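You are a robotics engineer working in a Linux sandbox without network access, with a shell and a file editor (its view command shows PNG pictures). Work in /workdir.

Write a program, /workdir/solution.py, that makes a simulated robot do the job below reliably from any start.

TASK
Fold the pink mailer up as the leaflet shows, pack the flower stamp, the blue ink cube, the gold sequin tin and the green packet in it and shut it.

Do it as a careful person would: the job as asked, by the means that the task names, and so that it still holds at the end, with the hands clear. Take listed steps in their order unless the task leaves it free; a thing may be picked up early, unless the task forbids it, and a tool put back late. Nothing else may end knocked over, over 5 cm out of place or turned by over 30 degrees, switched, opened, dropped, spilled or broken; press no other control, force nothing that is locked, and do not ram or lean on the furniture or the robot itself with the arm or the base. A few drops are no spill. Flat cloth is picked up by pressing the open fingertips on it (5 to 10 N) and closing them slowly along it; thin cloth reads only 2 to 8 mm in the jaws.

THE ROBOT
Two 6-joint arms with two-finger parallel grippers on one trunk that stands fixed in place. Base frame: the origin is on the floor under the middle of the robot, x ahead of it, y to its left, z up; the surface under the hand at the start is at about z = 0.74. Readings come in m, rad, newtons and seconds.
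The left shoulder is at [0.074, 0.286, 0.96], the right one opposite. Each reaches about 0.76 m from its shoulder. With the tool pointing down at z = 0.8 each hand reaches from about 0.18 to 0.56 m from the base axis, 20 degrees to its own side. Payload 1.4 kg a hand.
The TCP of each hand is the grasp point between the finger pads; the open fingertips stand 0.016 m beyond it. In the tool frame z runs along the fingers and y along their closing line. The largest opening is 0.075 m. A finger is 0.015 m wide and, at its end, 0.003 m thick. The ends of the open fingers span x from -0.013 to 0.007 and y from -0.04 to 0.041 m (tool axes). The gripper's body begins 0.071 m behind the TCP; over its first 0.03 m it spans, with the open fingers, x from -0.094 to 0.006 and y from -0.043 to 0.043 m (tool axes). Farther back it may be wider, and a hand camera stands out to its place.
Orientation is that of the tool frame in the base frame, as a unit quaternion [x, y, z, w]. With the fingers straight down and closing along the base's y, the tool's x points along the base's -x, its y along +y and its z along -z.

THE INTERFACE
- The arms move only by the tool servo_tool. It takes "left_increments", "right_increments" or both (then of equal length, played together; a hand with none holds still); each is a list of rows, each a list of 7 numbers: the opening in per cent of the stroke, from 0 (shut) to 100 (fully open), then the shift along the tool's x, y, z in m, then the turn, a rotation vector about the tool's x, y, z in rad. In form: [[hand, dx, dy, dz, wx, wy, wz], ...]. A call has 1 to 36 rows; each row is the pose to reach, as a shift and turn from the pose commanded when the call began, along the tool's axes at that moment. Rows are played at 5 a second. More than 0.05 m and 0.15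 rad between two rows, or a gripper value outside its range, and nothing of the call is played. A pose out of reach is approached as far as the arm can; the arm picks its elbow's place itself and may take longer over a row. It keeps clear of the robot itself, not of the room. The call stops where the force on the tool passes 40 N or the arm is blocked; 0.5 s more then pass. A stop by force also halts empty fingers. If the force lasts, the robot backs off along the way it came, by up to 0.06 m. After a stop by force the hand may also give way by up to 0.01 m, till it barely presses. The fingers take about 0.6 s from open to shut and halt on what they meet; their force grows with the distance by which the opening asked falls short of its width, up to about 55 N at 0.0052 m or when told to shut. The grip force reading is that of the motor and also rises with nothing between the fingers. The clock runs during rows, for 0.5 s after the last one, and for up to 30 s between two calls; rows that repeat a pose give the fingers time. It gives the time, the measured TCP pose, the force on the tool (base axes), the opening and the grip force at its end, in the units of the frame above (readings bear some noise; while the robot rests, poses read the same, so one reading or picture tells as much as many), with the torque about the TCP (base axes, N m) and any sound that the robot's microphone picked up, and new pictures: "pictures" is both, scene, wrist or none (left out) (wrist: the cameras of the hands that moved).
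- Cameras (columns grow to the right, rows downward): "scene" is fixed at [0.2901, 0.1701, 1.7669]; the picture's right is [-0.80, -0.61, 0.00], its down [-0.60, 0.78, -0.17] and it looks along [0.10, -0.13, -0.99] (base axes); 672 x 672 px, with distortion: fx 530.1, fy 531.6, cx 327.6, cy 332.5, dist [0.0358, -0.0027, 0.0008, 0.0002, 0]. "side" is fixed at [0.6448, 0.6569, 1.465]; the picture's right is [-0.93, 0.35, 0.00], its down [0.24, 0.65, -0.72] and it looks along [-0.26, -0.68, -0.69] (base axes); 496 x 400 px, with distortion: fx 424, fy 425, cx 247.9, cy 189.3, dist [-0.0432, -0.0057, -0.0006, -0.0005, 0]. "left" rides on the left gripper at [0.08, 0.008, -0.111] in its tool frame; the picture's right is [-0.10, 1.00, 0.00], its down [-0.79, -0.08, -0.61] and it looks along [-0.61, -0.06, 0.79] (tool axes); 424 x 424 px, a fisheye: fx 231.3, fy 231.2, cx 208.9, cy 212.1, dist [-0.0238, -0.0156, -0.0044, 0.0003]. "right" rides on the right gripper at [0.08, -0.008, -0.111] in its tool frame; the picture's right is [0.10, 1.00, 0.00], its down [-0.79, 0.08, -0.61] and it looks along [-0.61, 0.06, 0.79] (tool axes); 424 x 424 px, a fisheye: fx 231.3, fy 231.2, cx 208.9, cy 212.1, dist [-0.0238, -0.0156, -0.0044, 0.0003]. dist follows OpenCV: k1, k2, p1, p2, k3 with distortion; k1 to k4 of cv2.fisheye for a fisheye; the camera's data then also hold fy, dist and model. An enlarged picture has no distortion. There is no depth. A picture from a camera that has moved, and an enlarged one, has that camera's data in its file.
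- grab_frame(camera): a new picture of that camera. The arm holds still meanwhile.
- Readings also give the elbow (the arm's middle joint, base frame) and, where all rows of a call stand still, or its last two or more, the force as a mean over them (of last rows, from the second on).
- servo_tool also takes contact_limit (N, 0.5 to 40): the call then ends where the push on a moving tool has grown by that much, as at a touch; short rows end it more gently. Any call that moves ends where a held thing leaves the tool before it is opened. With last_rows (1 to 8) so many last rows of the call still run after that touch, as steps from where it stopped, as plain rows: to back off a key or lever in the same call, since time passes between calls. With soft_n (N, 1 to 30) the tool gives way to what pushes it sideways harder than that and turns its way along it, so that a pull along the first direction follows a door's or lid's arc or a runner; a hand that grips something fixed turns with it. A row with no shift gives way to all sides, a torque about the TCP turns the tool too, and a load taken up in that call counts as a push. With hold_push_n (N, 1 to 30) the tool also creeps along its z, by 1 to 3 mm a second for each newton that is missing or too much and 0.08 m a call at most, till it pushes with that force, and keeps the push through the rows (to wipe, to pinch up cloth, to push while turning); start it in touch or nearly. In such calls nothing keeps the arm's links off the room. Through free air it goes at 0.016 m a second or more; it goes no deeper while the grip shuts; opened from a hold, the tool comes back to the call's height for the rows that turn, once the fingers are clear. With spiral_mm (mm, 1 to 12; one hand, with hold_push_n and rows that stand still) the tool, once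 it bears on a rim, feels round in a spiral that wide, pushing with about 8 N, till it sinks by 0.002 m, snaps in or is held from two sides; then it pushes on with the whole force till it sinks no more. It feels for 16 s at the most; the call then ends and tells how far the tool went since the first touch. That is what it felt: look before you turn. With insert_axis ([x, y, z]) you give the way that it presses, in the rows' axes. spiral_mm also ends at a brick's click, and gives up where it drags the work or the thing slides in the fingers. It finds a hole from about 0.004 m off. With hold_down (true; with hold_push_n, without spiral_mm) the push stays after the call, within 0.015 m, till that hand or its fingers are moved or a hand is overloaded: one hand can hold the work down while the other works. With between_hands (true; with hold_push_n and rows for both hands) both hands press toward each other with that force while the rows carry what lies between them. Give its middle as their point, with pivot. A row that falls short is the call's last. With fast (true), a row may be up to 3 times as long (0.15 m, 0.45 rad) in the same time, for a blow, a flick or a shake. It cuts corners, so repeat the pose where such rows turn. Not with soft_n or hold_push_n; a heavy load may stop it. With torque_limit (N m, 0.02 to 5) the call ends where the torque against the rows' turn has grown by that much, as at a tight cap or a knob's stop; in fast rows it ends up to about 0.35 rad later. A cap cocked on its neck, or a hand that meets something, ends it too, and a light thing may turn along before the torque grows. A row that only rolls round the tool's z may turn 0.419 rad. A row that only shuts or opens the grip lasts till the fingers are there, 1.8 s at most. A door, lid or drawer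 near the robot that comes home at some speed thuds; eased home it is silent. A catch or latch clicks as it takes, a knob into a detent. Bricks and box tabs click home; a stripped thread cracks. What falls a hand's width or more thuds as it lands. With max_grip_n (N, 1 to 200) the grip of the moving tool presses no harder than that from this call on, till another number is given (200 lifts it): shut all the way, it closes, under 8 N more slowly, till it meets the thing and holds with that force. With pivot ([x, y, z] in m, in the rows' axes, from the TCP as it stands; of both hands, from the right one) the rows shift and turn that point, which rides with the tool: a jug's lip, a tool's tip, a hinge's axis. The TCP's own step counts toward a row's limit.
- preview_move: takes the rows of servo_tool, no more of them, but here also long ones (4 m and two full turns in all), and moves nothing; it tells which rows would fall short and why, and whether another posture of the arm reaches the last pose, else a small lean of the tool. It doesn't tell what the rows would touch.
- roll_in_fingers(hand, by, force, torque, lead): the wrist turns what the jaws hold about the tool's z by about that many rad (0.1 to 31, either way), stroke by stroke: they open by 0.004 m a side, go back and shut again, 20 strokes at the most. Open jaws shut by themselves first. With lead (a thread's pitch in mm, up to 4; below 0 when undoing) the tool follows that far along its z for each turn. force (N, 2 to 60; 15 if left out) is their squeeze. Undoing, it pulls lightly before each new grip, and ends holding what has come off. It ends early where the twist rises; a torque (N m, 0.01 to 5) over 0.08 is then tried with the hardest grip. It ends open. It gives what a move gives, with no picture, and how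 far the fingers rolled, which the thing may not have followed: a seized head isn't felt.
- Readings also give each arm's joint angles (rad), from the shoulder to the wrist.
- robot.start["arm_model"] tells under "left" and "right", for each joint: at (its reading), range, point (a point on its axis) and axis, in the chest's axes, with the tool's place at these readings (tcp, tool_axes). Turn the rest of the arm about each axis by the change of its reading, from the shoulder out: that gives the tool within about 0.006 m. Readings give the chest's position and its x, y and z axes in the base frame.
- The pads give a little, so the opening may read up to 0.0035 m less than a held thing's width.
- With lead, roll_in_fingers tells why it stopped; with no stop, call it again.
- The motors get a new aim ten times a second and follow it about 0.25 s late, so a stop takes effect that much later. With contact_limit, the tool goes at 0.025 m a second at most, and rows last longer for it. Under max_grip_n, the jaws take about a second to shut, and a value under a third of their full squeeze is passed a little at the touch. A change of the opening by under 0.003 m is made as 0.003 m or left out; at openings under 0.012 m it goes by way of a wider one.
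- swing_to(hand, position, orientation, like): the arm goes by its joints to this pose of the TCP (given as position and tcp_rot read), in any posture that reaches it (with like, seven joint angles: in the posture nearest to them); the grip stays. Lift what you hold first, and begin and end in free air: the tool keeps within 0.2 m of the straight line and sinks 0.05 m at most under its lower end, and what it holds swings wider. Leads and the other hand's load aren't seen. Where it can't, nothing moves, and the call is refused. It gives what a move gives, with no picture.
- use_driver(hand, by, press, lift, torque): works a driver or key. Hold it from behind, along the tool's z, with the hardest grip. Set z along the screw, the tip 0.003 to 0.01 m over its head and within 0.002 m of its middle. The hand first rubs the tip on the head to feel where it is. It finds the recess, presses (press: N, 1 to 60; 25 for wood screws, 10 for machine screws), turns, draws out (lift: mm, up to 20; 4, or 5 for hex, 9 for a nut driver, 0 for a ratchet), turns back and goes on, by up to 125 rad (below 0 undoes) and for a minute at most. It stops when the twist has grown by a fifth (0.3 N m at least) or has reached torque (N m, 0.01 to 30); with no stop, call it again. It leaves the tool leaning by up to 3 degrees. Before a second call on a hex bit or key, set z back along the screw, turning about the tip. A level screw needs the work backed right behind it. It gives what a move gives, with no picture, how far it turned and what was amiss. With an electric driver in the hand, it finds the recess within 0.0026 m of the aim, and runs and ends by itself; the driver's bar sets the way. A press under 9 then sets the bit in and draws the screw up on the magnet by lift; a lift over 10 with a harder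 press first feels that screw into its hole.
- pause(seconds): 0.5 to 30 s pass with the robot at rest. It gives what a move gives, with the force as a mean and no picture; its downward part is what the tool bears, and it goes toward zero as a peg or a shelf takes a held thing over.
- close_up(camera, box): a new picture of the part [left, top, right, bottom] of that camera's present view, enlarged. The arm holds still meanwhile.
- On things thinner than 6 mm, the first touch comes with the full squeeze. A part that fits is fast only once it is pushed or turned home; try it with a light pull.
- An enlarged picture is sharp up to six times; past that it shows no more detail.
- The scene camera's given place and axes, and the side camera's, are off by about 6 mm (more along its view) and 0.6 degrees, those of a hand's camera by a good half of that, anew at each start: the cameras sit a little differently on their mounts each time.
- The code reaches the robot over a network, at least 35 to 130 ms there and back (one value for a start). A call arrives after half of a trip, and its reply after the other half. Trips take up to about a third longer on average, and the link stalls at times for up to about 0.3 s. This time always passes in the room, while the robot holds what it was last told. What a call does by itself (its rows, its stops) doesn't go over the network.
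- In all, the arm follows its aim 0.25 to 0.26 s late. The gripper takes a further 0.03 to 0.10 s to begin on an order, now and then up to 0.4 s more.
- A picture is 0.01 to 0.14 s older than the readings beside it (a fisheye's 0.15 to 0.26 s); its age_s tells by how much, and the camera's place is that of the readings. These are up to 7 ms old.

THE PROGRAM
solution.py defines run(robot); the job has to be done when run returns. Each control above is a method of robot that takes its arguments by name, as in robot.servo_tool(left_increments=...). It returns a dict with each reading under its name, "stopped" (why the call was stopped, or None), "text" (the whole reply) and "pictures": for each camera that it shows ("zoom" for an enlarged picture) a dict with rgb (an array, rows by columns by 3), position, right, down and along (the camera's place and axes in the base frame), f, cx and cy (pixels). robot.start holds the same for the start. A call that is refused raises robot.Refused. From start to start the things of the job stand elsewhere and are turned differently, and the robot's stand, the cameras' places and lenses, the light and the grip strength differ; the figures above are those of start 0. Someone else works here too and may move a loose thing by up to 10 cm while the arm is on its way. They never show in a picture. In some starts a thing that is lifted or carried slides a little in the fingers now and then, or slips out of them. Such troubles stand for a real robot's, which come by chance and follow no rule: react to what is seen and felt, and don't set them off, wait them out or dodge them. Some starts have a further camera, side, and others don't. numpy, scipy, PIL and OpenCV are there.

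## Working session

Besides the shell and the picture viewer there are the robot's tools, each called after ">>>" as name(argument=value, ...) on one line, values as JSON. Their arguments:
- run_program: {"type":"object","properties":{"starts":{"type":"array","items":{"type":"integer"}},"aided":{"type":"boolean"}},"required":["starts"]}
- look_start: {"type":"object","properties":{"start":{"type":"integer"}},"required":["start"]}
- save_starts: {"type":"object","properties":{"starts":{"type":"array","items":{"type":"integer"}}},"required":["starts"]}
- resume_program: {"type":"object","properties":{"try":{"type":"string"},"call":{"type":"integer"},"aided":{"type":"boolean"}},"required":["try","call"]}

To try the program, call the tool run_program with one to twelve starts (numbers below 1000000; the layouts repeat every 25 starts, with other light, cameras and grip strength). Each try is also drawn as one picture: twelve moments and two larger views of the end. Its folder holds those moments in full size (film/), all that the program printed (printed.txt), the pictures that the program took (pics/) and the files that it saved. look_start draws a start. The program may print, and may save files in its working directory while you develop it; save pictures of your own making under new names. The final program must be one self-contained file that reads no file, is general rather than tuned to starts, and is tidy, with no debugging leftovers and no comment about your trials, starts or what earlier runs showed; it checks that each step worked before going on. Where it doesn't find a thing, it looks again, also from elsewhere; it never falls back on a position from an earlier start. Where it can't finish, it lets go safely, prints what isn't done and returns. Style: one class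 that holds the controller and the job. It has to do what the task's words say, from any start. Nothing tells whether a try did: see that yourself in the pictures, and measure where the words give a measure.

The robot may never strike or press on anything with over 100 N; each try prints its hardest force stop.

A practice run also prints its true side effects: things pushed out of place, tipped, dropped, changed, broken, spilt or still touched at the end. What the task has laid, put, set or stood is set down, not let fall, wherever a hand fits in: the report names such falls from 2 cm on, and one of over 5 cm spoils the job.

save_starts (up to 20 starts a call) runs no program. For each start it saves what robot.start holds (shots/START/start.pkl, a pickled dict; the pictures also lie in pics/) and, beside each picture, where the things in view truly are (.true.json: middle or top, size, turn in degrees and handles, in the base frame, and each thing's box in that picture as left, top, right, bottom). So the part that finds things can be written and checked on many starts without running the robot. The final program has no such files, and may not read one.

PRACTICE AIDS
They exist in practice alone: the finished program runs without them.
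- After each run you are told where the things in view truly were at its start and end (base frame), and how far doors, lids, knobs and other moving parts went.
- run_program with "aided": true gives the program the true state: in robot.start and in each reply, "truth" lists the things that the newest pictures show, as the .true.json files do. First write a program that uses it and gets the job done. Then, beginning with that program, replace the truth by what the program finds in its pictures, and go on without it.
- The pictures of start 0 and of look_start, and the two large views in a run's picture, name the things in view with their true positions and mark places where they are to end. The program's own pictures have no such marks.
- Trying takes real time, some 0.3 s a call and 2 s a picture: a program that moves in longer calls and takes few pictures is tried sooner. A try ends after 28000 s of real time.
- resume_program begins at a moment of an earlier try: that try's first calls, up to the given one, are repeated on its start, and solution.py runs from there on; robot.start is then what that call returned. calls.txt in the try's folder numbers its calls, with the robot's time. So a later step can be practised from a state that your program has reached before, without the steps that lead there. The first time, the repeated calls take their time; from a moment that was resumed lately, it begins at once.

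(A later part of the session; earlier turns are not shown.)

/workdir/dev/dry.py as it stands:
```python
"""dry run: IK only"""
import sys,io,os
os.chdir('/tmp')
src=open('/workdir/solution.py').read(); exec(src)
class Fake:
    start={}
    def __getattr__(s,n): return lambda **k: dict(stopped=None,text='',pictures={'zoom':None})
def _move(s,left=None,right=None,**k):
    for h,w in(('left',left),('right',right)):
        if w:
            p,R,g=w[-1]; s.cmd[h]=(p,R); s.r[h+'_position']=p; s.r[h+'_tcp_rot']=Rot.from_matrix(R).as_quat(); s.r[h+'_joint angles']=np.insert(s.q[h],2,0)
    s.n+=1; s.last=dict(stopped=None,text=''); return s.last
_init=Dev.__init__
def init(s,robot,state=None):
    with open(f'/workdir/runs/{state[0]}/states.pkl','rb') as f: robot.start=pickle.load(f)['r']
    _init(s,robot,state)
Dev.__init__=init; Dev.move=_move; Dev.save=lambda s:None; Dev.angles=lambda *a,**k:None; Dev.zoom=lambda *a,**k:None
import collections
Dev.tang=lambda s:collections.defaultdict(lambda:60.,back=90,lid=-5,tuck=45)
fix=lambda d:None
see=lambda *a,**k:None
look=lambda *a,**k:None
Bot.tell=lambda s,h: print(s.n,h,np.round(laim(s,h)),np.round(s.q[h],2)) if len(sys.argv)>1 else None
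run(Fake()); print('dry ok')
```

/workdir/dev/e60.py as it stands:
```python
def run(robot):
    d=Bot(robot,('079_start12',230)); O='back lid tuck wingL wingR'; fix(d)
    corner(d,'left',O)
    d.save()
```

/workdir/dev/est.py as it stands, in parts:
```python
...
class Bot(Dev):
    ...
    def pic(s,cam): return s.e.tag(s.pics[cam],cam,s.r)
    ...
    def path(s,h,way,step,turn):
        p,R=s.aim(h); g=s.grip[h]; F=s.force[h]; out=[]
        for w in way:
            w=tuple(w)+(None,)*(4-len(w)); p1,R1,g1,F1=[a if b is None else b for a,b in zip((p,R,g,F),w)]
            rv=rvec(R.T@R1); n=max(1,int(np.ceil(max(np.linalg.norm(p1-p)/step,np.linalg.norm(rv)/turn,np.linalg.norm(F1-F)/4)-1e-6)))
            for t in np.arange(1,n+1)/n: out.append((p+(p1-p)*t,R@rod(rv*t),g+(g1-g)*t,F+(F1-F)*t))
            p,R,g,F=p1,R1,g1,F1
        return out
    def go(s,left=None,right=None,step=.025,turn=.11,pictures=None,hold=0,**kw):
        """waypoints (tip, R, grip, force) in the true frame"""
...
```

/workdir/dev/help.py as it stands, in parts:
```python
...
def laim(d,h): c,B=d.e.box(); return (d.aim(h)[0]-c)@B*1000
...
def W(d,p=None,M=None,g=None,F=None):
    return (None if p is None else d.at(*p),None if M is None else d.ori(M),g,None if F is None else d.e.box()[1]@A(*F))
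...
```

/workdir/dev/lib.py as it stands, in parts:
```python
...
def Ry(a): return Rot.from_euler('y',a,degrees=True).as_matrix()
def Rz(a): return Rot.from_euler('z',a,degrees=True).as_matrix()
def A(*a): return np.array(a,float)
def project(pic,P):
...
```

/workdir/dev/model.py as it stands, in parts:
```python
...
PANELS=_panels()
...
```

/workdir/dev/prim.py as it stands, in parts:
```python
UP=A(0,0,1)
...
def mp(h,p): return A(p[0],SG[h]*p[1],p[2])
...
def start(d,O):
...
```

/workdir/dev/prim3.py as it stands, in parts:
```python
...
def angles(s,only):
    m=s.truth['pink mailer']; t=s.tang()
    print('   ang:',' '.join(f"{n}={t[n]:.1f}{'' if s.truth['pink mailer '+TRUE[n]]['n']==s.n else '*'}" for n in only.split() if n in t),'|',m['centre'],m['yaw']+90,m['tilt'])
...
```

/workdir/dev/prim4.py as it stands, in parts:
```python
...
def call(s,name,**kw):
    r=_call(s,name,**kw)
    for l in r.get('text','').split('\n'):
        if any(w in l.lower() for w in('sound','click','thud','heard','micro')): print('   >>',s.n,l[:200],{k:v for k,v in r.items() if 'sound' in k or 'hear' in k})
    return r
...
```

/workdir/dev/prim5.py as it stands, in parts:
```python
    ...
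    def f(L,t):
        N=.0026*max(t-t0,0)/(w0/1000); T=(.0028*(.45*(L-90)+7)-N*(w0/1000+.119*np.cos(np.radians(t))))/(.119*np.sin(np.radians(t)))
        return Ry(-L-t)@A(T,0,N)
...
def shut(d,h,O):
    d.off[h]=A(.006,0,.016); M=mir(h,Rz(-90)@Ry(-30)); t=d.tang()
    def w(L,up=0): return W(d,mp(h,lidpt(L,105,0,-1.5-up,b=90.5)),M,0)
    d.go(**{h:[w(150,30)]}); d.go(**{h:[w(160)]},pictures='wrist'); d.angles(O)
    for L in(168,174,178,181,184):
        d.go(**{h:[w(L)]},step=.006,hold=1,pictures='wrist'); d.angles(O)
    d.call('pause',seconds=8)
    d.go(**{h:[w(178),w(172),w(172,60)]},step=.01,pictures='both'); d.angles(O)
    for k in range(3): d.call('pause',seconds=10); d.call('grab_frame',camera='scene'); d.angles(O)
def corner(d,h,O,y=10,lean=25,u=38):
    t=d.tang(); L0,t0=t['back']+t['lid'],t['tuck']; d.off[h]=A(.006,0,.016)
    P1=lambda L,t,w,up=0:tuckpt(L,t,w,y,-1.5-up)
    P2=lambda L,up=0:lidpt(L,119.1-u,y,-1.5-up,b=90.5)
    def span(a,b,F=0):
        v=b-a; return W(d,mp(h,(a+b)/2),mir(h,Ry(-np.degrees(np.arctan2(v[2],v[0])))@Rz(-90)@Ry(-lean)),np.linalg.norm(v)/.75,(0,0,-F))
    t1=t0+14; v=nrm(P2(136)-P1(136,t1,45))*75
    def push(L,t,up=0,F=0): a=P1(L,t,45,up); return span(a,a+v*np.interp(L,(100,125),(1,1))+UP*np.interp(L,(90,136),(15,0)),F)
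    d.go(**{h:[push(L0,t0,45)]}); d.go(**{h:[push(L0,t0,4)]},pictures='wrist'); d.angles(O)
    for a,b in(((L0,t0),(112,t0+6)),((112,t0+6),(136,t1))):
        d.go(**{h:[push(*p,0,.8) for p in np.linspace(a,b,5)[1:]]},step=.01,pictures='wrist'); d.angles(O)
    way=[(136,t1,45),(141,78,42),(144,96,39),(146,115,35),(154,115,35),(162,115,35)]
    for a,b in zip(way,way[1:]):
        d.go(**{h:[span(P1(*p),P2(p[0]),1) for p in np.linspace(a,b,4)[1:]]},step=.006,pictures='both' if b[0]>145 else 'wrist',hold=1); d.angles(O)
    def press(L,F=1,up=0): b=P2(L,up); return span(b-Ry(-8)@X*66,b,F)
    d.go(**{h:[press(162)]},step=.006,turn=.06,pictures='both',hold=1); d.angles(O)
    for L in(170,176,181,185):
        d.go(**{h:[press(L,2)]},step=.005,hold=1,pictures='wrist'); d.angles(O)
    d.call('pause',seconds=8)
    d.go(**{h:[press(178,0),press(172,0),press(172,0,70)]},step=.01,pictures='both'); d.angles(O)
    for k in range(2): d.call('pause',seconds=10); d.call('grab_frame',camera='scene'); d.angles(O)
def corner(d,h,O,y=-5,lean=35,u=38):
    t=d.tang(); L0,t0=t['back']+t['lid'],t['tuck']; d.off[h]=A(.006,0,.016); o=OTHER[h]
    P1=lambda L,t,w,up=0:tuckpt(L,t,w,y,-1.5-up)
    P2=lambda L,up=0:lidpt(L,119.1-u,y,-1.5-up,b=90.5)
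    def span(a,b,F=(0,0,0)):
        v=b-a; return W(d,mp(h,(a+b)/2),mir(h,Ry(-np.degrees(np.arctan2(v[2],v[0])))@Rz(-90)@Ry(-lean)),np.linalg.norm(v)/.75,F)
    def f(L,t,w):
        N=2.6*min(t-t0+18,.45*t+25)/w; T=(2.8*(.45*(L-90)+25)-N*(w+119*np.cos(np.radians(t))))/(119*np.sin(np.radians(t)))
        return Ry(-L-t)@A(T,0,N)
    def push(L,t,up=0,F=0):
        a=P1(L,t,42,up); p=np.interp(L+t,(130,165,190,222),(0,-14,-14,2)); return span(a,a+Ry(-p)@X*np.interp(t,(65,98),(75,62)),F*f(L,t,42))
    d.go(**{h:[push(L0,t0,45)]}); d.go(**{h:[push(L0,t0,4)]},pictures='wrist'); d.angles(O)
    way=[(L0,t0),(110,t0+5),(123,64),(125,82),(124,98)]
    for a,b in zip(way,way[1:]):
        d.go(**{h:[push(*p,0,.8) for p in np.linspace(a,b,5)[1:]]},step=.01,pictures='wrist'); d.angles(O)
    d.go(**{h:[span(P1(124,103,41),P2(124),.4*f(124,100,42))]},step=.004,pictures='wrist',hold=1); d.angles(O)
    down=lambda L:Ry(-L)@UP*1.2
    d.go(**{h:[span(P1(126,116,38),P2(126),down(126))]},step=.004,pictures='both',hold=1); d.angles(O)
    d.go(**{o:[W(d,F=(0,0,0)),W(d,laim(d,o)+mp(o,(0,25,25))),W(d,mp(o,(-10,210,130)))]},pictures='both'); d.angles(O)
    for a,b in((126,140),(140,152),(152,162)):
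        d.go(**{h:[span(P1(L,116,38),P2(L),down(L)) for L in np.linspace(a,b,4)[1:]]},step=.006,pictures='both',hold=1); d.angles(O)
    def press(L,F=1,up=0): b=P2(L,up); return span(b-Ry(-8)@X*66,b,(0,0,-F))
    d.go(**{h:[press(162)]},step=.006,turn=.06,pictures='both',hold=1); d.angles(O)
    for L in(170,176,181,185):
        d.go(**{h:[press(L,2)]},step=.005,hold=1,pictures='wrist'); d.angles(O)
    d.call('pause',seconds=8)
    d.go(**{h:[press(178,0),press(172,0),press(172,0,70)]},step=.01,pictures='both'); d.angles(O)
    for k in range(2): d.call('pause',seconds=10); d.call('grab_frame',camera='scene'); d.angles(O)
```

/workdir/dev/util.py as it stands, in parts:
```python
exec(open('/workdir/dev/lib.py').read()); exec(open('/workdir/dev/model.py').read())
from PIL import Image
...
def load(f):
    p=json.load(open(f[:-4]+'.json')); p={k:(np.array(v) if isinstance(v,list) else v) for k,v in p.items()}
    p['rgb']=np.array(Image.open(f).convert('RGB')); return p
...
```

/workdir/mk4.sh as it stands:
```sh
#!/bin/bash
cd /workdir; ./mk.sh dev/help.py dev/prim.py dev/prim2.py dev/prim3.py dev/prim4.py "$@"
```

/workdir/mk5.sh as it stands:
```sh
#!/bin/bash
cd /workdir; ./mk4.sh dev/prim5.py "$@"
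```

>>> resume_program(try="079_start12", call=230, aided=true)

```text
start 12: the program ran to its end; ended at 537 s after 23 calls; force stops 0; side effects: none; picture: runs/082_start12/film.png
truly, at the start (base frame, m): pink mailer middle [0.445, 0.045, 0.741], turned -89.0 degrees; flower stamp middle [0.395, -0.292, 0.757], turned -95.0 degrees; pink mailer inside top [0.449, 0.045, 0.743], turned -89.0 degrees; blue ink cube middle [0.467, -0.305, 0.757], turned -109.0 degrees; gold sequin tin middle [0.54, -0.319, 0.757], turned -101.0 degrees; green packet middle [0.611, -0.332, 0.757], turned -97.0 degrees; pink mailer front wall middle [0.353, 0.043, 0.741], turned to 0.0 degrees (shut 90.0, open 0.0); pink mailer right front ear middle [0.357, -0.08, 0.741], turned to -0.0 degrees (shut 90.0, open 0.0); pink mailer left front ear middle [0.351, 0.165, 0.741], turned to -0.0 degrees (shut 90.0, open 0.0); pink mailer right outer wall middle [0.449, -0.085, 0.741], turned to 0.0 degrees (shut 90.0, open 0.0); pink mailer left outer wall middle [0.442, 0.175, 0.741], turned to 0.0 degrees (shut 90.0, open 0.0); swap goods board middle [0.503, -0.312, 0.744], turned -101.0 degrees; pink mailer right inner wall middle [0.45, -0.154, 0.741], turned to 0.0 degrees (shut 90.0, open 0.0); pink mailer right wall top middle [0.449, -0.12, 0.741], turned to 0.0 degrees (shut 90.0, open 0.0); pink mailer left wall top middle [0.441, 0.21, 0.741], turned to 0.0 degrees (shut 90.0, open 0.0); pink mailer left inner wall middle [0.441, 0.244, 0.741], turned to 0.0 degrees (shut 90.0, open 0.0)
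truly, at the end (base frame, m): pink mailer middle [0.429, 0.122, 0.741], turned -84.0 degrees; flower stamp middle [0.395, -0.292, 0.757], turned -95.0 degrees; pink mailer inside top [0.433, 0.122, 0.743], turned -84.0 degrees; blue ink cube middle [0.467, -0.305, 0.757], turned -109.0 degrees; gold sequin tin middle [0.54, -0.319, 0.757], turned -101.0 degrees; green packet middle [0.611, -0.332, 0.757], turned -97.0 degrees; pink mailer tuck flap middle [0.363, 0.115, 0.865], turned to 47.7 degrees (shut 90.0, open 0.0); pink mailer lid middle [0.439, 0.123, 0.838], turned to 54.6 degrees (shut 90.0, open 0.0); pink mailer front wall middle [0.368, 0.116, 0.773], turned to 90.9 degrees (shut 90.0, open 0.0); pink mailer left lid wing middle [0.417, 0.209, 0.819], turned to 88.8 degrees (shut 90.0, open 0.0); pink mailer right lid wing middle [0.434, 0.035, 0.819], turned to 89.7 degrees (shut 90.0, open 0.0); pink mailer right wall top middle [0.438, 0.027, 0.805], turned to 79.9 degrees (shut 90.0, open 0.0); pink mailer left wall top middle [0.419, 0.217, 0.805], turned to 83.7 degrees (shut 90.0, open 0.0); pink mailer left front ear middle [0.386, 0.213, 0.771], turned to 89.6 degrees (shut 90.0, open 0.0); pink mailer right outer wall middle [0.439, 0.024, 0.773], turned to 89.7 degrees (shut 90.0, open 0.0); pink mailer left inner wall middle [0.42, 0.213, 0.774], turned to 95.6 degrees (shut 90.0, open 0.0)
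truly, parts that move: pink mailer front wall turns from 90 (shut) to 0 (open) degrees: 0 at the start, 0 to 91.2 on the way, 90.9 at the end; pink mailer right front ear turns from 90 (shut) to 0 (open) degrees: -0 at the start, -0 to -0 on the way, -0 at the end; pink mailer left front ear turns from 90 (shut) to 0 (open) degrees: -0 at the start, -0 to 89.6 on the way, 89.6 at the end; pink mailer right outer wall turns from 90 (shut) to 0 (open) degrees: 0 at the start, 0 to 90.4 on the way, 89.7 at the end; pink mailer left outer wall turns from 90 (shut) to 0 (open) degrees: 0 at the start, 0 to 89.6 on the way, 89.6 at the end; pink mailer right inner wall turns from 90 (shut) to 0 (open) degrees: 0 at the start, 0 to 99.4 on the way, 99.4 at the end; pink mailer right wall top turns from 90 (shut) to 0 (open) degrees: 0 at the start, 0 to 79.9 on the way, 79.9 at the end; pink mailer left wall top turns from 90 (shut) to 0 (open) degrees: 0 at the start, 0 to 83.7 on the way, 83.7 at the end
2.7
   ang: back=91.1 lid=35.8 tuck=93.1 wingL=88.6 wingR=89.7 | [0.408, 0.125, 0.741] 9.0 0
#237 t=487.3 l tip=[-11.5  -2.7 134.5] err=[-2.6  2.3  0.9] rot=0.7 F=[-2.6 -0.2  2.3] gap=52.1
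   ang: back=90.8 lid=35.3 tuck=96.2 wingL=88.6 wingR=89.7 | [0.408, 0.125, 0.741] 9.0 0
#238 t=488.5 l tip=[-15.6  -4.  128.8] err=[-8.7  1.  -0.9] rot=2.4 F=[-0.6  0.3  4.1] gap=42.8
   ang: back=91.2 lid=39.7 tuck=104.7 wingL=88.6 wingR=89.7 | [0.408, 0.125, 0.741] 9.0 0
#239 t=491.1 r tip=[  -8.6 -210.6  127. ] err=[ 1.4 -0.6 -3. ] rot=0.5 F=[-1.1  0.3 -0.9] gap=59.6
   ang: back=91.2 lid=39.8 tuck=104.7 wingL=88.6 wingR=89.7 | [0.408, 0.125, 0.741] 9.0 0
#240 t=493.1 l tip=[-27.5  -4.9 109.4] err=[-6.9  0.1 -1.9] rot=1.7 F=[-0.3  0.2  2.4] gap=42.8
   ang: back=91.2 lid=54.0 tuck=102.9 wingL=88.6 wingR=89.7 | [0.412, 0.124, 0.741] 9.0 0
#241 t=495.1 l tip=[-28.5  -8.2  96.5] err=[-0.  -3.2  3.1] rot=0.9 F=[-0.5  1.1  5.2] gap=42.6
   ang: back=91.2 lid=61.5 tuck=100.5 wingL=88.6 wingR=89.7 | [0.42, 0.122, 0.741] 9.0 0
#242 t=496.6 l tip=[-21.5 -14.6  95.2] err=[10.7 -9.6 17.8] rot=4.7 F=[-2.7  1.7  9.9] gap=43.4
   ang: back=91.2* lid=61.4 tuck=101.7 wingL=88.6 wingR=89.7 | [0.433, 0.118, 0.741] 7.0 0
#243 t=499.4 l tip=[-45.3  -5.9  89.3] err=[ 3.1 -0.9  2.7] rot=1.4 F=[-0.9  0.7  2. ] gap=65.8
   ang: back=91.2* lid=72.1 tuck=59.9 wingL=88.7 wingR=89.7 | [0.43, 0.122, 0.741] 6.0 0
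#244 t=500.8 l tip=[-50.2  -5.2  76.1] err=[ 1.2 -0.2  0.4] rot=0.8 F=[-0.  -0.1  1.3] gap=65.8
   ang: back=91.2* lid=80.0 tuck=59.8 wingL=88.8 wingR=89.7 | [0.43, 0.124, 0.741] 6.0 0
#245 t=501.9 l tip=[-52.   -4.2  67.5] err=[0.6 0.8 0.2] rot=0.7 F=[ 0.5 -0.2  2. ] gap=65.8
   ang: back=91.2* lid=85.2 tuck=59.8 wingL=88.9 wingR=89.7 | [0.429, 0.125, 0.742] 6.0 0
#246 t=503.1 l tip=[-51.1  -5.3  63.6] err=[ 1.8 -0.3  3.4] rot=1.1 F=[-2.5  3.3 10.4] gap=65.5
   ang: back=91.2* lid=86.8 tuck=45.4 wingL=89.0 wingR=89.7 | [0.43, 0.124, 0.741] 6.0 0
#247 t=504.3 l tip=[-44.1 -10.8  61.7] err=[ 8.5 -5.8  7.1] rot=3.0 F=[-3.8  3.8 13.7] gap=65.8
   ang: back=91.2* lid=87.0 tuck=42.1 wingL=89.0 wingR=89.7 | [0.438, 0.12, 0.741] 7.0 0
#249 t=515.3 l tip=[-42.   -3.8 141.4] err=[ 0.1  1.2 -0.8] rot=0.3 F=[ 0.  -0.5 -0.1] gap=65.8
   ang: back=91.2* lid=54.6 tuck=47.7 wingL=88.8 wingR=89.7 | [0.429, 0.122, 0.741] 6.0 0
   ang: back=91.2* lid=54.6 tuck=47.7 wingL=88.8 wingR=89.7 | [0.429, 0.122, 0.741] 6.0 0
   ang: back=91.2* lid=54.6 tuck=47.7 wingL=88.8 wingR=89.7 | [0.429, 0.122, 0.741] 6.0 0
```

```bash
cd /workdir; python3 - <<'E'
s=open('dev/prim5.py').read()
i=s.rindex('def corner'); c=s[i:]
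a=c.index("    d.go(**{h:[span(P1(124,103,41)"); b=c.index("    def press")
c=c[:a]+'''    d.go(**{h:[span(P1(124,103,41),P2(124),.6*f(124,100,42))]},step=.004,pictures='wrist',hold=1); d.angles(O)
    down=lambda L:Ry(-L)@UP*1.2; u=35
    d.go(**{h:[span(P1(126,126,33),P2(126),down(126)+A(1,0,-1))]},step=.004,pictures='both',hold=2); d.angles(O)
    for a,b in((126,140),(140,150),(150,160)):
        d.go(**{h:[span(P1(L,126,33),P2(L),down(L)) for L in np.linspace(a,b,4)[1:]]},step=.006,pictures='both',hold=1); d.angles(O)
'''+c[b:].replace('press(162)]','press(162)]').replace("    d.call('pause',seconds=8)","    d.go(**{o:[W(d,F=(0,0,0)),W(d,laim(d,o)+mp(o,(0,25,25))),W(d,mp(o,(-10,210,130)))]},pictures='both'); d.angles(O)\n    d.call('pause',seconds=8)")
open('dev/prim5.py','w').write(s[:i]+c)
E
./mk5.sh dev/e60.py; python3 dev/dry.py v | tail -14
```

```text
236 left [ -7.  -5. 138.] [ 0.38  0.24  1.94  0.58  1.12 -0.92]
237 left [ -9.  -5. 134.] [ 0.36  0.29  1.88  0.65  1.08 -0.92]
238 left [ -4.  -5. 132.] [ 0.39  0.21  2.01  0.48  1.16 -0.92]
239 left [-18.  -5. 114.] [ 0.49  0.07  2.34  0.08  1.33 -0.9 ]
240 left [-26.  -5. 100.] [ 0.58  0.05  2.54 -0.23  1.46 -0.91]
241 left [-30.  -5.  84.] [ 0.66  0.13  2.71 -0.61  1.61 -0.94]
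242 left [-51.  -5.  88.] [ 0.49  0.14  2.32  0.18  1.22 -0.84]
243 left [-54.  -5.  76.] [ 0.49  0.16  2.35  0.12  1.22 -0.83]
244 left [-56.  -5.  67.] [ 0.5   0.19  2.37  0.08  1.22 -0.83]
245 left [-56.  -5.  60.] [ 0.5   0.21  2.38  0.04  1.22 -0.83]
246 left [-56.  -5.  54.] [ 0.5   0.23  2.39  0.02  1.22 -0.83]
247 right [ -10. -210.  130.] [ 0.24  0.56  1.63  0.83  0.59 -1.47]
249 left [-45.  -5. 143.] [ 0.48  0.04  2.17  0.43  1.21 -0.85]
dry ok
```

>>> resume_program(try="079_start12", call=230, aided=true)

```text
start 12: the program ran to its end; ended at 536 s after 23 calls; force stops 0; side effects: none; picture: runs/083_start12/film.png
truly, at the start (base frame, m): pink mailer middle [0.445, 0.045, 0.741], turned -89.0 degrees; flower stamp middle [0.395, -0.292, 0.757], turned -95.0 degrees; pink mailer inside top [0.449, 0.045, 0.743], turned -89.0 degrees; blue ink cube middle [0.467, -0.305, 0.757], turned -109.0 degrees; gold sequin tin middle [0.54, -0.319, 0.757], turned -101.0 degrees; green packet middle [0.611, -0.332, 0.757], turned -97.0 degrees; pink mailer front wall middle [0.353, 0.043, 0.741], turned to 0.0 degrees (shut 90.0, open 0.0); pink mailer right front ear middle [0.357, -0.08, 0.741], turned to -0.0 degrees (shut 90.0, open 0.0); pink mailer left front ear middle [0.351, 0.165, 0.741], turned to -0.0 degrees (shut 90.0, open 0.0); pink mailer right outer wall middle [0.449, -0.085, 0.741], turned to 0.0 degrees (shut 90.0, open 0.0); pink mailer left outer wall middle [0.442, 0.175, 0.741], turned to 0.0 degrees (shut 90.0, open 0.0); swap goods board middle [0.503, -0.312, 0.744], turned -101.0 degrees; pink mailer right inner wall middle [0.45, -0.154, 0.741], turned to 0.0 degrees (shut 90.0, open 0.0); pink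 mailer right wall top middle [0.449, -0.12, 0.741], turned to 0.0 degrees (shut 90.0, open 0.0); pink mailer left wall top middle [0.441, 0.21, 0.741], turned to 0.0 degrees (shut 90.0, open 0.0); pink mailer left inner wall middle [0.441, 0.244, 0.741], turned to 0.0 degrees (shut 90.0, open 0.0)
truly, at the end (base frame, m): pink mailer middle [0.41, 0.124, 0.741], turned -80.0 degrees; flower stamp middle [0.395, -0.292, 0.757], turned -95.0 degrees; pink mailer inside top [0.414, 0.125, 0.743], turned -80.0 degrees; blue ink cube middle [0.467, -0.305, 0.757], turned -109.0 degrees; gold sequin tin middle [0.54, -0.319, 0.757], turned -101.0 degrees; green packet middle [0.611, -0.332, 0.757], turned -97.0 degrees; pink mailer lid middle [0.411, 0.124, 0.802], turned to 91.5 degrees (shut 90.0, open 0.0); pink mailer front wall middle [0.349, 0.114, 0.773], turned to 89.4 degrees (shut 90.0, open 0.0); pink mailer tuck flap middle [0.352, 0.115, 0.772], turned to 88.1 degrees (shut 90.0, open 0.0); pink mailer left wall top middle [0.394, 0.218, 0.805], turned to 83.7 degrees (shut 90.0, open 0.0); pink mailer right wall top middle [0.426, 0.031, 0.805], turned to 79.8 degrees (shut 90.0, open 0.0); pink mailer left lid wing middle [0.396, 0.211, 0.779], turned to 89.1 degrees (shut 90.0, open 0.0); pink mailer right lid wing middle [0.426, 0.039, 0.779], turned to 89.7 degrees (shut 90.0, open 0.0); pink mailer left front ear middle [0.361, 0.212, 0.772], turned to 89.5 degrees (shut 90.0, open 0.0); pink mailer left inner wall middle [0.395, 0.214, 0.774], turned to 95.6 degrees (shut 90.0, open 0.0); pink mailer right inner wall middle [0.426, 0.034, 0.775], turned to 99.4 degrees (shut 90.0, open 0.0)
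truly, parts that move: pink mailer front wall turns from 90 (shut) to 0 (open) degrees: 0 at the start, 0 to 90.1 on the way, 89.4 at the end; pink mailer right front ear turns from 90 (shut) to 0 (open) degrees: -0 at the start, -0 to 90.5 on the way, 90.5 at the end; pink mailer left front ear turns from 90 (shut) to 0 (open) degrees: -0 at the start, -0 to 89.6 on the way, 89.5 at the end; pink mailer right outer wall turns from 90 (shut) to 0 (open) degrees: 0 at the start, 0 to 90.4 on the way, 90.4 at the end; pink mailer left outer wall turns from 90 (shut) to 0 (open) degrees: 0 at the start, 0 to 0 on the way, 0 at the end; pink mailer right inner wall turns from 90 (shut) to 0 (open) degrees: 0 at the start, 0 to 99.4 on the way, 99.4 at the end; pink mailer right wall top turns from 90 (shut) to 0 (open) degrees: 0 at the start, 0 to 79.8 on the way, 79.8 at the end; pink mailer left wall top turns from 90 (shut) to 0 (open) degrees: 0 at the start, 0 to 83.7 on the way, 83.7 at the end
back=91.1 lid=36.6 tuck=92.8 wingL=88.6 wingR=89.7 | [0.408, 0.125, 0.741] 9.0 0
#237 t=487.4 l tip=[-10.8  -2.2 133.6] err=[-1.9  2.8 -0. ] rot=0.5 F=[-2.4 -0.3  3.1] gap=52.1
   ang: back=90.7 lid=36.0 tuck=97.2 wingL=88.6 wingR=89.7 | [0.408, 0.125, 0.741] 9.0 0
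#238 t=488.8 l tip=[-10.3  -3.6 129.8] err=[-6.3  1.4 -2. ] rot=2.0 F=[-1.   0.8  4.3] gap=33.3
   ang: back=90.7* lid=38.8 tuck=120.4 wingL=88.6 wingR=89.7 | [0.408, 0.125, 0.741] 9.0 0
#239 t=490.8 l tip=[-25.1  -3.8 111.6] err=[-6.8  1.2 -2.5] rot=2.0 F=[-1.6  0.5  4.5] gap=33.3
   ang: back=90.7* lid=52.6 tuck=119.4 wingL=88.6 wingR=89.7 | [0.408, 0.125, 0.741] 9.0 0
#240 t=492.2 l tip=[-31.9  -3.2  96. ] err=[-6.2  1.8 -3.7] rot=2.2 F=[-0.6  0.2  1.3] gap=33.3
   ang: back=90.7* lid=63.0 tuck=119.2 wingL=88.6 wingR=89.7 | [0.408, 0.125, 0.741] 9.0 0
#241 t=493.6 l tip=[-36.7  -3.4  77.2] err=[-6.2  1.6 -6.9] rot=2.0 F=[-2.2  0.8  2.5] gap=33.3
   ang: back=90.7* lid=75.2 tuck=118.0 wingL=88.7 wingR=89.7 | [0.408, 0.125, 0.741] 9.0 0
#242 t=496.4 l tip=[-52.5  -3.   86.7] err=[-1.3  2.  -0.8] rot=0.3 F=[-1.3  0.  -0.5] gap=66.4
   ang: back=90.7* lid=72.2 tuck=102.3 wingL=88.7 wingR=89.7 | [0.408, 0.125, 0.741] 9.0 0
#243 t=497.8 l tip=[-56.2  -4.1  75.6] err=[-1.9  0.9 -0.6] rot=0.2 F=[-0.6  0.7  2.2] gap=66.4
   ang: back=90.7* lid=79.4 tuck=98.5 wingL=88.8 wingR=89.7 | [0.408, 0.125, 0.741] 9.0 0
#244 t=499.0 l tip=[-56.8  -3.8  67.1] err=[-1.2  1.2 -0.4] rot=0.2 F=[ 0.4 -0.8  2.2] gap=66.4
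   ang: back=90.7* lid=85.2 tuck=94.1 wingL=88.9 wingR=89.7 | [0.408, 0.125, 0.741] 9.0 0
#245 t=500.2 l tip=[-56.9  -3.7  59.4] err=[-1.1  1.3 -0.8] rot=0.2 F=[ 0.1 -0.3  2.4] gap=66.4
   ang: back=90.7* lid=90.6 tuck=89.0 wingL=89.0 wingR=89.7 | [0.408, 0.125, 0.741] 9.0 0
#246 t=501.4 l tip=[-57.   -4.1  57.1] err=[-1.3  0.9  2.8] rot=0.2 F=[-4.9  5.3 15.1] gap=66.1
   ang: back=90.7* lid=91.5 tuck=88.1 wingL=89.1 wingR=89.7 | [0.408, 0.125, 0.741] 9.0 0
#247 t=504.0 r tip=[ -11.1 -210.6  126.9] err=[-1.1 -0.6 -3.1] rot=0.4 F=[-0.5  0.2 -1.3] gap=59.6
   ang: back=90.7* lid=91.5 tuck=88.1 wingL=89.1 wingR=89.7 | [0.41, 0.124, 0.741] 10.0 0
#249 t=515.1 l tip=[-45.8  -4.5 140.9] err=[-0.8  0.5 -1.7] rot=0.1 F=[ 0.3 -0.4  0.1] gap=66.4
   ang: back=90.7* lid=91.5 tuck=88.1 wingL=89.1 wingR=89.7 | [0.41, 0.124, 0.741] 10.0 0
   ang: back=90.7* lid=91.5 tuck=88.1 wingL=89.1 wingR=89.7 | [0.41, 0.124, 0.741] 10.0 0
   ang: back=90.7* lid=91.5 tuck=88.1 wingL=89.1 wingR=89.7 | [0.41, 0.124, 0.741] 10.0 0
```

View /workdir/runs/083_start12/film.png

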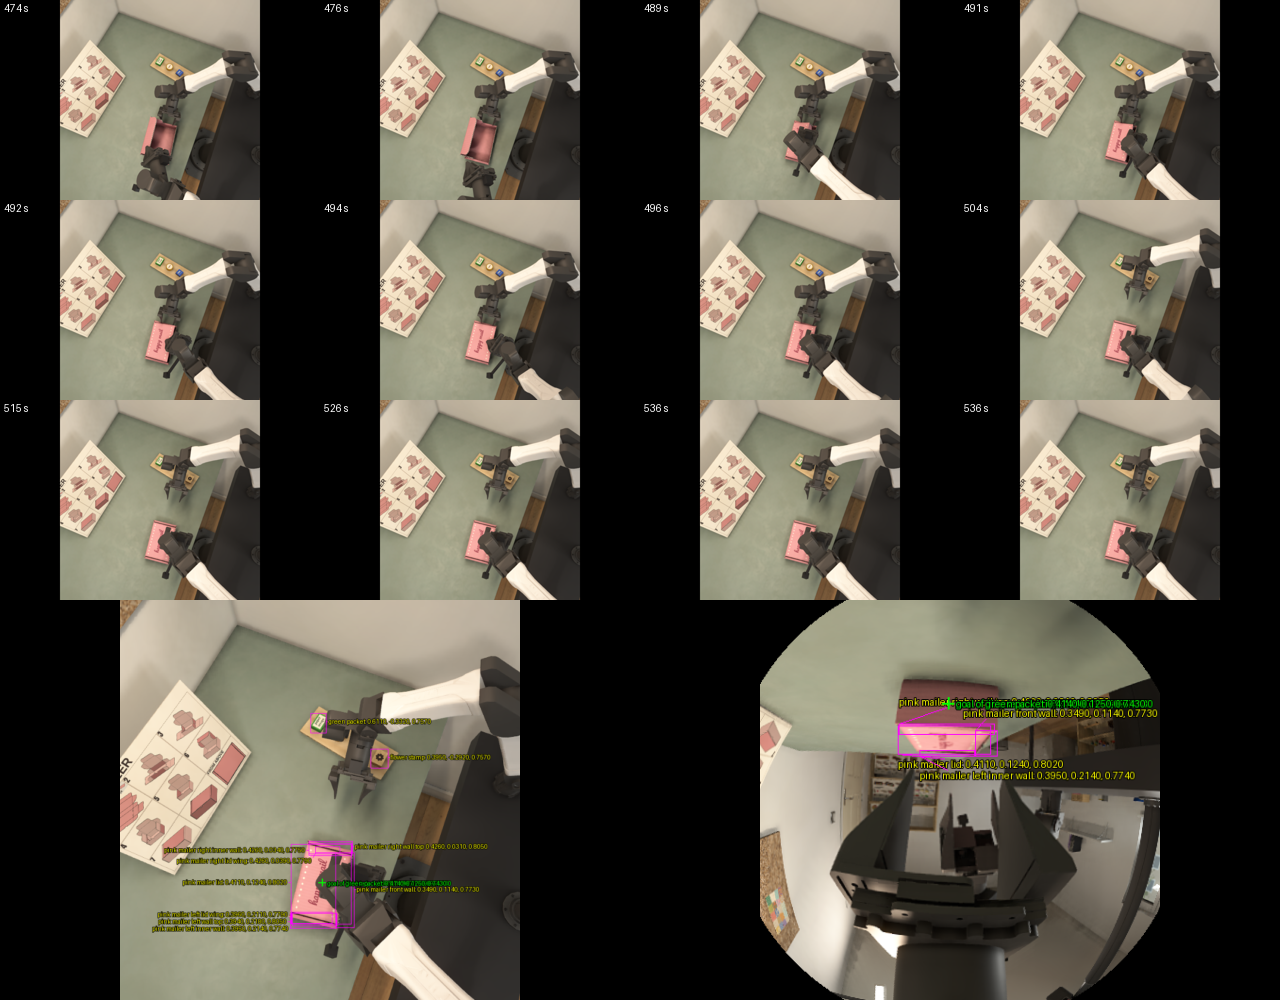

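```bash
cd /workdir; cat dev/util.py; ls shots/0 shots/0/pics; python3 - <<'E'
import json,pickle
t=json.load(open('/workdir/shots/1/pics/000_scene.true.json'))
for x in (t if isinstance(t,list) else t.get('things',t)):
    if 'mailer ' not in x['name']: print(x)
E
cat > dev/lay.py <<'E'
import sys; sys.path.insert(0,'/workdir/dev')
exec(open('/workdir/dev/lib.py').read()); exec(open('/workdir/dev/model.py').read())
ims=[]
for s in range(25):
    st=pickle.load(open(f'/workdir/shots/{s}/start.pkl','rb')); pic=st['pictures']['scene']
    X,Y=np.meshgrid(np.arange(.9,.1,-.003),np.arange(.55,-.55,-.003),indexing='ij')
    uv=project(pic,np.c_[X.ravel(),Y.ravel(),np.full(X.size,.74)]).reshape(*X.shape,2).astype(np.float32)
    im=cv2.remap(pic['rgb'],uv[...,0],uv[...,1],cv2.INTER_LINEAR)
    for n,p in PANELS.items():
        q=p[3]@Rz(5).T+A(.41,.12,0); cv2.polylines(im,[np.c_[(.55-q[:,1])/.003,(.9-q[:,0])/.003].round().astype(np.int32)],True,(0,0,255),1)
    cv2.putText(im,str(s),(3,18),0,.7,(255,255,0),2); ims.append(im)
ims.append(ims[0]*0)
for k,(a,b) in enumerate(((0,12),(12,24))):
    cv2.imwrite(f'/workdir/v/lay{k}.png',np.vstack([np.hstack(ims[i:i+4]) for i in range(a,b,4)])[...,::-1])
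E
python3 dev/lay.py
```

```text
exec(open('/workdir/dev/lib.py').read()); exec(open('/workdir/dev/model.py').read())
from PIL import Image
import glob
def load(f):
    p=json.load(open(f[:-4]+'.json')); p={k:(np.array(v) if isinstance(v,list) else v) for k,v in p.items()}
    p['rgb']=np.array(Image.open(f).convert('RGB')); return p
def show(ims,cols,f='/workdir/v/a.png'):
    h=max(i.shape[0] for i in ims); w=max(i.shape[1] for i in ims); W=np.zeros((h*((len(ims)-1)//cols+1),w*cols,3),np.uint8)
    for k,i in enumerate(ims): W[k//cols*h:k//cols*h+i.shape[0],k%cols*w:k%cols*w+i.shape[1]]=i
    Image.fromarray(W).save(f)
exec(open('/workdir/dev/kin.py').read())
exec(open('/workdir/dev/est.py').read())
shots/0:
pics
start.pkl

shots/0/pics:
000_left.json
000_left.png
000_left.true.json
000_right.json
000_right.png
000_right.true.json
000_scene.json
000_scene.png
000_scene.true.json
000_side.json
000_side.png
000_side.true.json
{'name': 'pink mailer', 'centre': [0.326, 0.139, 0.741], 'size': [0.196, 0.123, 0.003], 'yaw': -107.0, 'tilt': 0, 'foot_top_z': [0.74, 0.743], 'box': [226, 376, 318, 478]}
{'name': 'flower stamp', 'centre': [0.449, -0.343, 0.757], 'size': [0.05, 0.036, 0.017], 'yaw': 68.0, 'tilt': 0, 'foot_top_z': [0.749, 0.766], 'box': [357, 181, 382, 207]}
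{'name': 'blue ink cube', 'centre': [0.385, -0.309, 0.757], 'size': [0.036, 0.036, 0.017], 'yaw': 54.0, 'tilt': 0, 'foot_top_z': [0.749, 0.766], 'box': [373, 211, 396, 233]}
{'name': 'gold sequin tin', 'centre': [0.32, -0.274, 0.757], 'size': [0.046, 0.046, 0.017], 'yaw': 62.0, 'tilt': 0, 'foot_top_z': [0.749, 0.766], 'box': [390, 241, 413, 263]}
{'name': 'green packet', 'centre': [0.255, -0.239, 0.757], 'size': [0.054, 0.036, 0.016], 'yaw': 66.0, 'tilt': 0, 'foot_top_z': [0.749, 0.765], 'box': [403, 267, 435, 297]}
{'name': 'swap goods board', 'centre': [0.352, -0.291, 0.744], 'size': [0.11, 0.3, 0.009], 'yaw': 62.0, 'tilt': 0, 'foot_top_z': [0.74, 0.749], 'box': [336, 178, 450, 313]}
```

View /workdir/v/lay0.png

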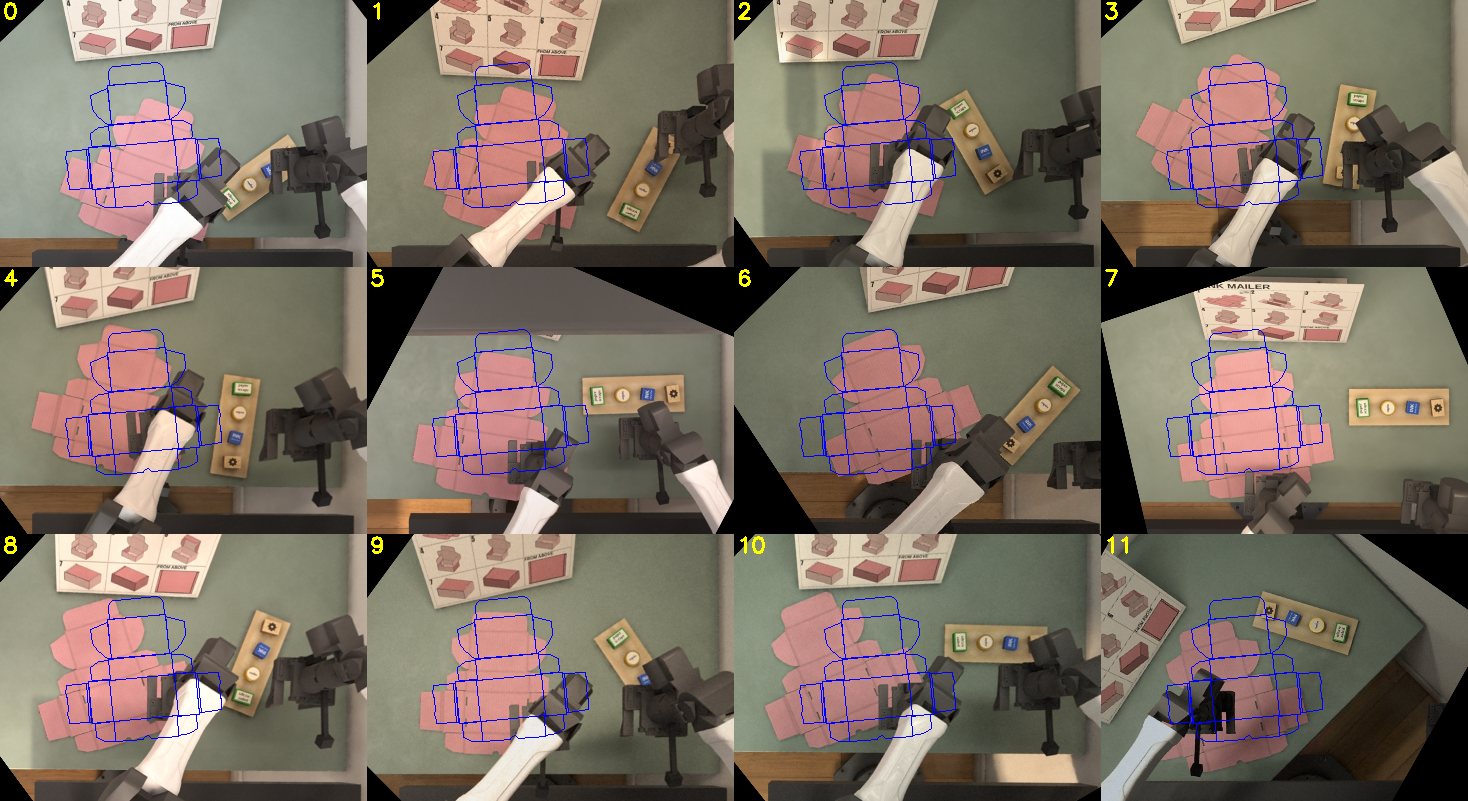

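View /workdir/v/lay1.png

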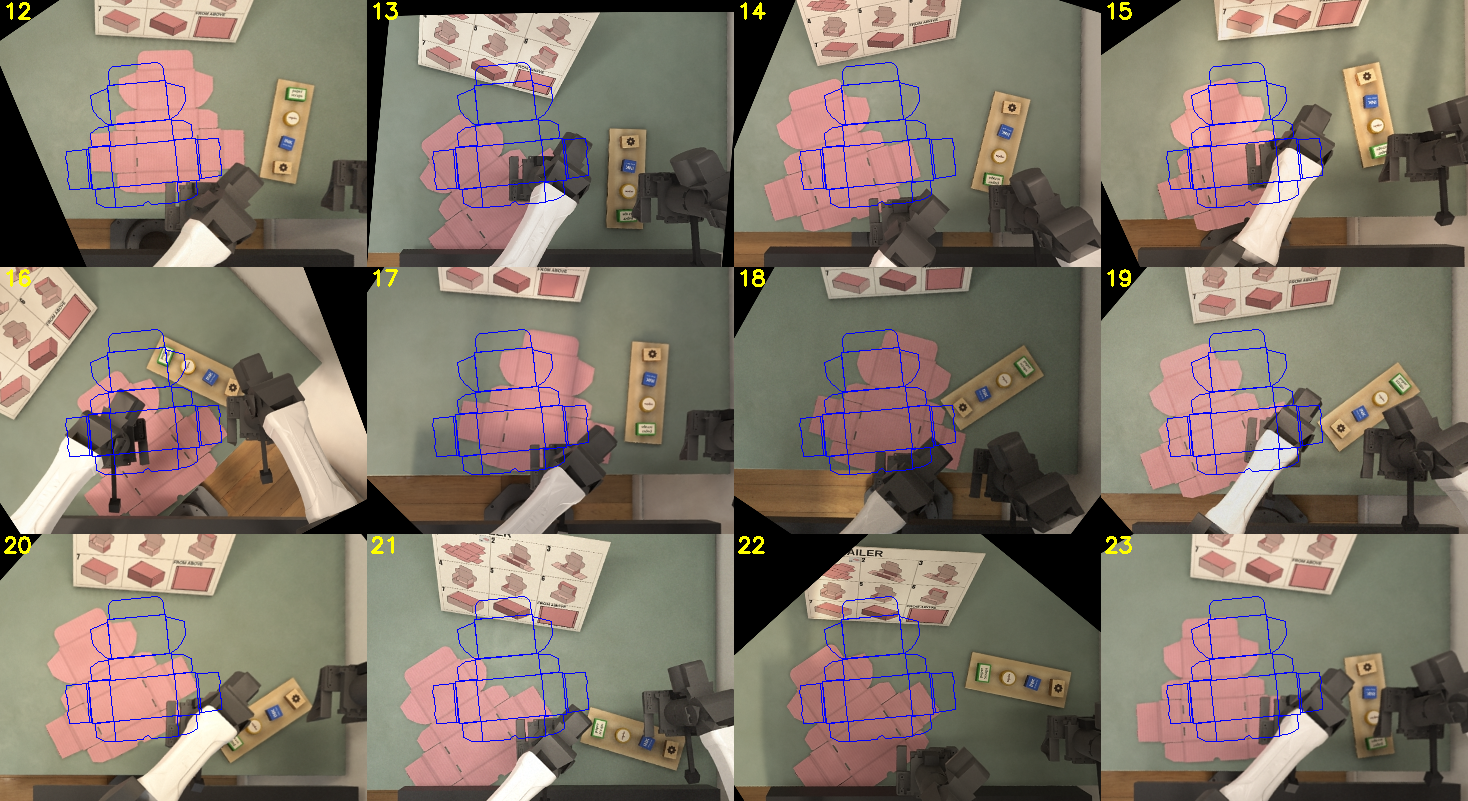

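```bash
cd /workdir; grep -l "022_start12" dev/e*.py | tr '\n' ' '; echo; grep -l "032_start12" dev/e*.py | tr '\n' ' '; echo; ls runs/032_start12; cut -c1-150 runs/032_start12/printed.txt | tail -22; echo; cut -c1-140 runs/070_start12/printed.txt | head -32; python3 - <<'E'
import pickle,json
print([ (json.load(open(f'/workdir/shots/{s}/pics/000_scene.true.json'))[0]['centre'][2], round(pickle.load(open(f'/workdir/shots/{s}/start.pkl','rb'))['chest position'][2],3)) for s in range(25)])
E
```

```text
dev/e11.py dev/e12.py dev/e13.py dev/e18.py 
dev/e19.py dev/e32.py dev/e34.py 
calls.txt
film
film.png
pics
printed.txt
solution.py
states.pkl
#29 t=57.1 l tip=[-140.9   35.9    1.6] err=[-15.7   0.9  -2.4] rot=3.4 F=[-8.  -2.1 13.3] gap=41.2
#30 t=61.5 l tip=[-51.9  33.8  43.9] err=[-0.3 -1.3 -3.3] rot=0.4 F=[ 0.5 -0.1  0.4] gap=40.9
   ang: front=0.9 back=-0.3 lid=0.2 wingL=0.3* | [0.4, 0.122, 0.742] 4.0 0
#31 t=64.5 l tip=[-129.6   34.4   47. ] err=[-0.3 -0.6 -5.1] rot=0.5 F=[0.3 0.7 0.4] gap=40.9
   ang: front=0.9 back=-0.3 lid=0.2 wingL=0.3* | [0.4, 0.122, 0.742] 4.0 0
   posture left 3
#32 t=68.7 l tip=[150.2 150.8  84.5] err=[ 0.2  0.8 -5.5] rot=0.5 F=[-2.5 -0.3  0.8] gap=40.9
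#33 t=70.9 l tip=[191.5 145.3  27.8] err=[-0.5 -0.2 -3.7] rot=0.2 F=[ 2.6  0.  -0.4] gap=40.9
#34 t=71.7 l tip=[192.1 144.8   6.6] err=[ 0.1 -0.7 -2.9] rot=0.2 F=[-1.7  0.7  0.5] gap=40.9
#35 t=73.0 l tip=[191.8 143.3  -2. ] err=[-0.1 -0.7  1. ] rot=0.1 F=[1.6 0.6 6.8] gap=40.9
#36 t=74.4 l tip=[191.7 132.2  -1.3] err=[-0.3 -8.3  1.7] rot=0.7 F=[0.9 9.  6.8] gap=41.7
#37 t=80.2 l tip=[190.6 116.8  39.1] err=[ -1.4   1.6 -10.6] rot=0.9 F=[0.3 6.1 3.2] gap=41.4
   ang: front=0.9* back=-0.3 lid=0.2 wingL=48.6 | [0.4, 0.122, 0.742] 4.0 0
#38 t=82.0 l tip=[189.9 152.9  42.9] err=[-2.1 -0.5 -4.6] rot=0.5 F=[ 0.9 -0.3 -0.3] gap=40.9
   ang: front=0.9* back=-0.3 lid=0.2 wingL=20.3 | [0.4, 0.122, 0.742] 4.0 0
   posture left 2
#39 t=83.8 l tip=[190.7 146.6   5.4] err=[-1.2 -0.7 -1.2] rot=0.4 F=[0.3 0.2 0.4] gap=40.9
#40 t=85.0 l tip=[190.4 131.6   3.3] err=[-1.6  0.2 -3.3] rot=0.2 F=[ 4.4  0.5 -0.2] gap=40.9
#41 t=90.4 l tip=[190.2  53.8   6.2] err=[-1.8  3.  -3. ] rot=1.0 F=[-0.1  1.1  1.4] gap=40.9
   ang: front=0.9* back=-0.3 lid=0.2 wingL=171.2 | [0.4, 0.122, 0.742] 4.0 0
#43 t=96.9 l tip=[192.7 112.9  72.7] err=[ 0.7 -0.5 -3.3] rot=0.4 F=[ 1.   0.9 -0. ] gap=40.9
   ang: front=0.9* back=-0.3 lid=0.2 wingL=99.0 | [0.4, 0.122, 0.742] 4.0 0

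#61 t=134.8 l tip=[ 18.3 127.8 116.8] err=[15.7 12.4 -0.2] rot=4.6 F=[-0.1  9.9  7.3] gap=2.2
   ang: front=32.6* back=110.0* lid=-5.3 wingL=5.9 bearL=-0.4 bearR=-1.4 | [0.407, 0.117, 0.743] 5.0 1
#62 t=135.8 l tip=[ 13.  129.2 111.6] err=[14.  13.8 -1.2] rot=4.7 F=[-0.3  9.5 10.8] gap=2.2
   ang: front=32.6* back=114.4* lid=-9.0 wingL=5.8 bearL=-0.4 bearR=-1.4 | [0.407, 0.117, 0.741] 5.0 0
#63 t=136.8 l tip=[ 10.2 128.8 109.7] err=[13.8 13.4  0.4] rot=4.9 F=[-4.  12.5 18.4] gap=2.2
   ang: front=32.6* back=116.9* lid=-12.0 wingL=5.7 bearL=-0.4 bearR=-1.4 | [0.407, 0.117, 0.741] 5.0 0
#64 t=137.8 l tip=[ -0.4 129.2 101.3] err=[ 5.7 13.8 -4.3] rot=3.8 F=[-2.  10.4 10.7] gap=2.2
   ang: front=32.6* back=133.5* lid=-12.0* wingL=5.4 bearL=-0.4 bearR=-1.4 | [0.407, 0.117, 0.741] 5.0 0
#65 t=138.8 l tip=[ -3.4 129.   97.9] err=[ 4.8 13.6 -3.9] rot=3.7 F=[-2.5 12.5 15.1] gap=2.2
   ang: front=32.6* back=138.0* lid=-12.0* wingL=5.4 bearL=-3.0 bearR=-3.2 | [0.407, 0.117, 0.741] 5.0 0
#66 t=139.7 l tip=[ -5.7 129.2  94.9] err=[ 4.4 13.8 -2.9] rot=3.6 F=[-3.4 12.7 21. ] gap=2.2
   ang: front=32.6* back=140.8* lid=-12.0* wingL=5.4 bearL=-7.3 bearR=-7.4 | [0.407, 0.117, 0.741] 5.0 0
#67 t=140.7 l tip=[ -8.2 129.1  91. ] err=[ 3.5 13.7 -2.7] rot=3.8 F=[-6.7 12.5 22. ] gap=2.2
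   ang: front=32.6* back=143.2* lid=-12.0* wingL=5.5 bearL=-12.8 bearR=-12.8 | [0.407, 0.117, 0.741] 5.0 0
#68 t=141.7 l tip=[-10.2 129.5  87.3] err=[ 2.7 14.1 -2.1] rot=3.6 F=[-7.4 12.8 26.1] gap=2.2
   ang: front=32.6* back=145.3* lid=-12.0* wingL=5.5 bearL=-18.8 bearR=-18.8 | [0.407, 0.117, 0.741] 5.0 0
#69 t=142.7 l tip=[-12.  129.2  84.8] err=[ 1.9 13.8 -0.3] rot=3.7 F=[-7.6 14.1 30.2] gap=2.2
   ang: front=32.6* back=147.9* lid=-12.0* wingL=5.6 bearL=-25.0 bearR=-25.0 | [0.408, 0.117, 0.741] 5.0 0
   ang: front=32.6* back=158.4* lid=-12.0* wingL=5.6 bearL=-65.3 bearR=-65.3 | [0.408, 0.117, 0.741] 5.0 0
#72 t=152.9 l tip=[ 37.7 124.6 128.6] err=[-9.3 12.5 -8.6] rot=4.3 F=[-1.5  2.3 -1. ] gap=2.2
   ang: front=32.6* back=114.4* lid=-7.1 wingL=-24.7 bearL=-32.1 bearR=-32.0 | [0.408, 0.117, 0.749] 5.0 1
#73 t=154.9 l tip=[ 71.9 129.6 127.5] err=[-8.3 14.2 -8.7] rot=4.2 F=[-3.3  1.5 -1.4] gap=2.2
   ang: front=32.6* back=88.9* lid=-8.4 wingL=2.7 bearL=-32.0 bearR=-32.0 | [0.408, 0.117, 0.747] 5.0 0
#74 t=156.3 l tip=[ 79.  118.2 132.2] err=[-1.2  2.8 -4. ] rot=0.9 F=[0.5 1.2 0.7] gap=37.0
#75 t=157.2 l tip=[ 82.8 146.7 169.4] err=[-1.9  0.5 -5.9] rot=0.3 F=[-1.9 -0.1 -1. ] gap=37.0
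   ang: front=32.6* back=88.9* lid=-19.4 wingL=2.9 bearL=-32.0 bearR=-32.0 | [0.408, 0.117, 0.742] 5.0 0Traceback (most recent call last):
  File "<stdin>", line 2, in <module>
KeyError: 0
```

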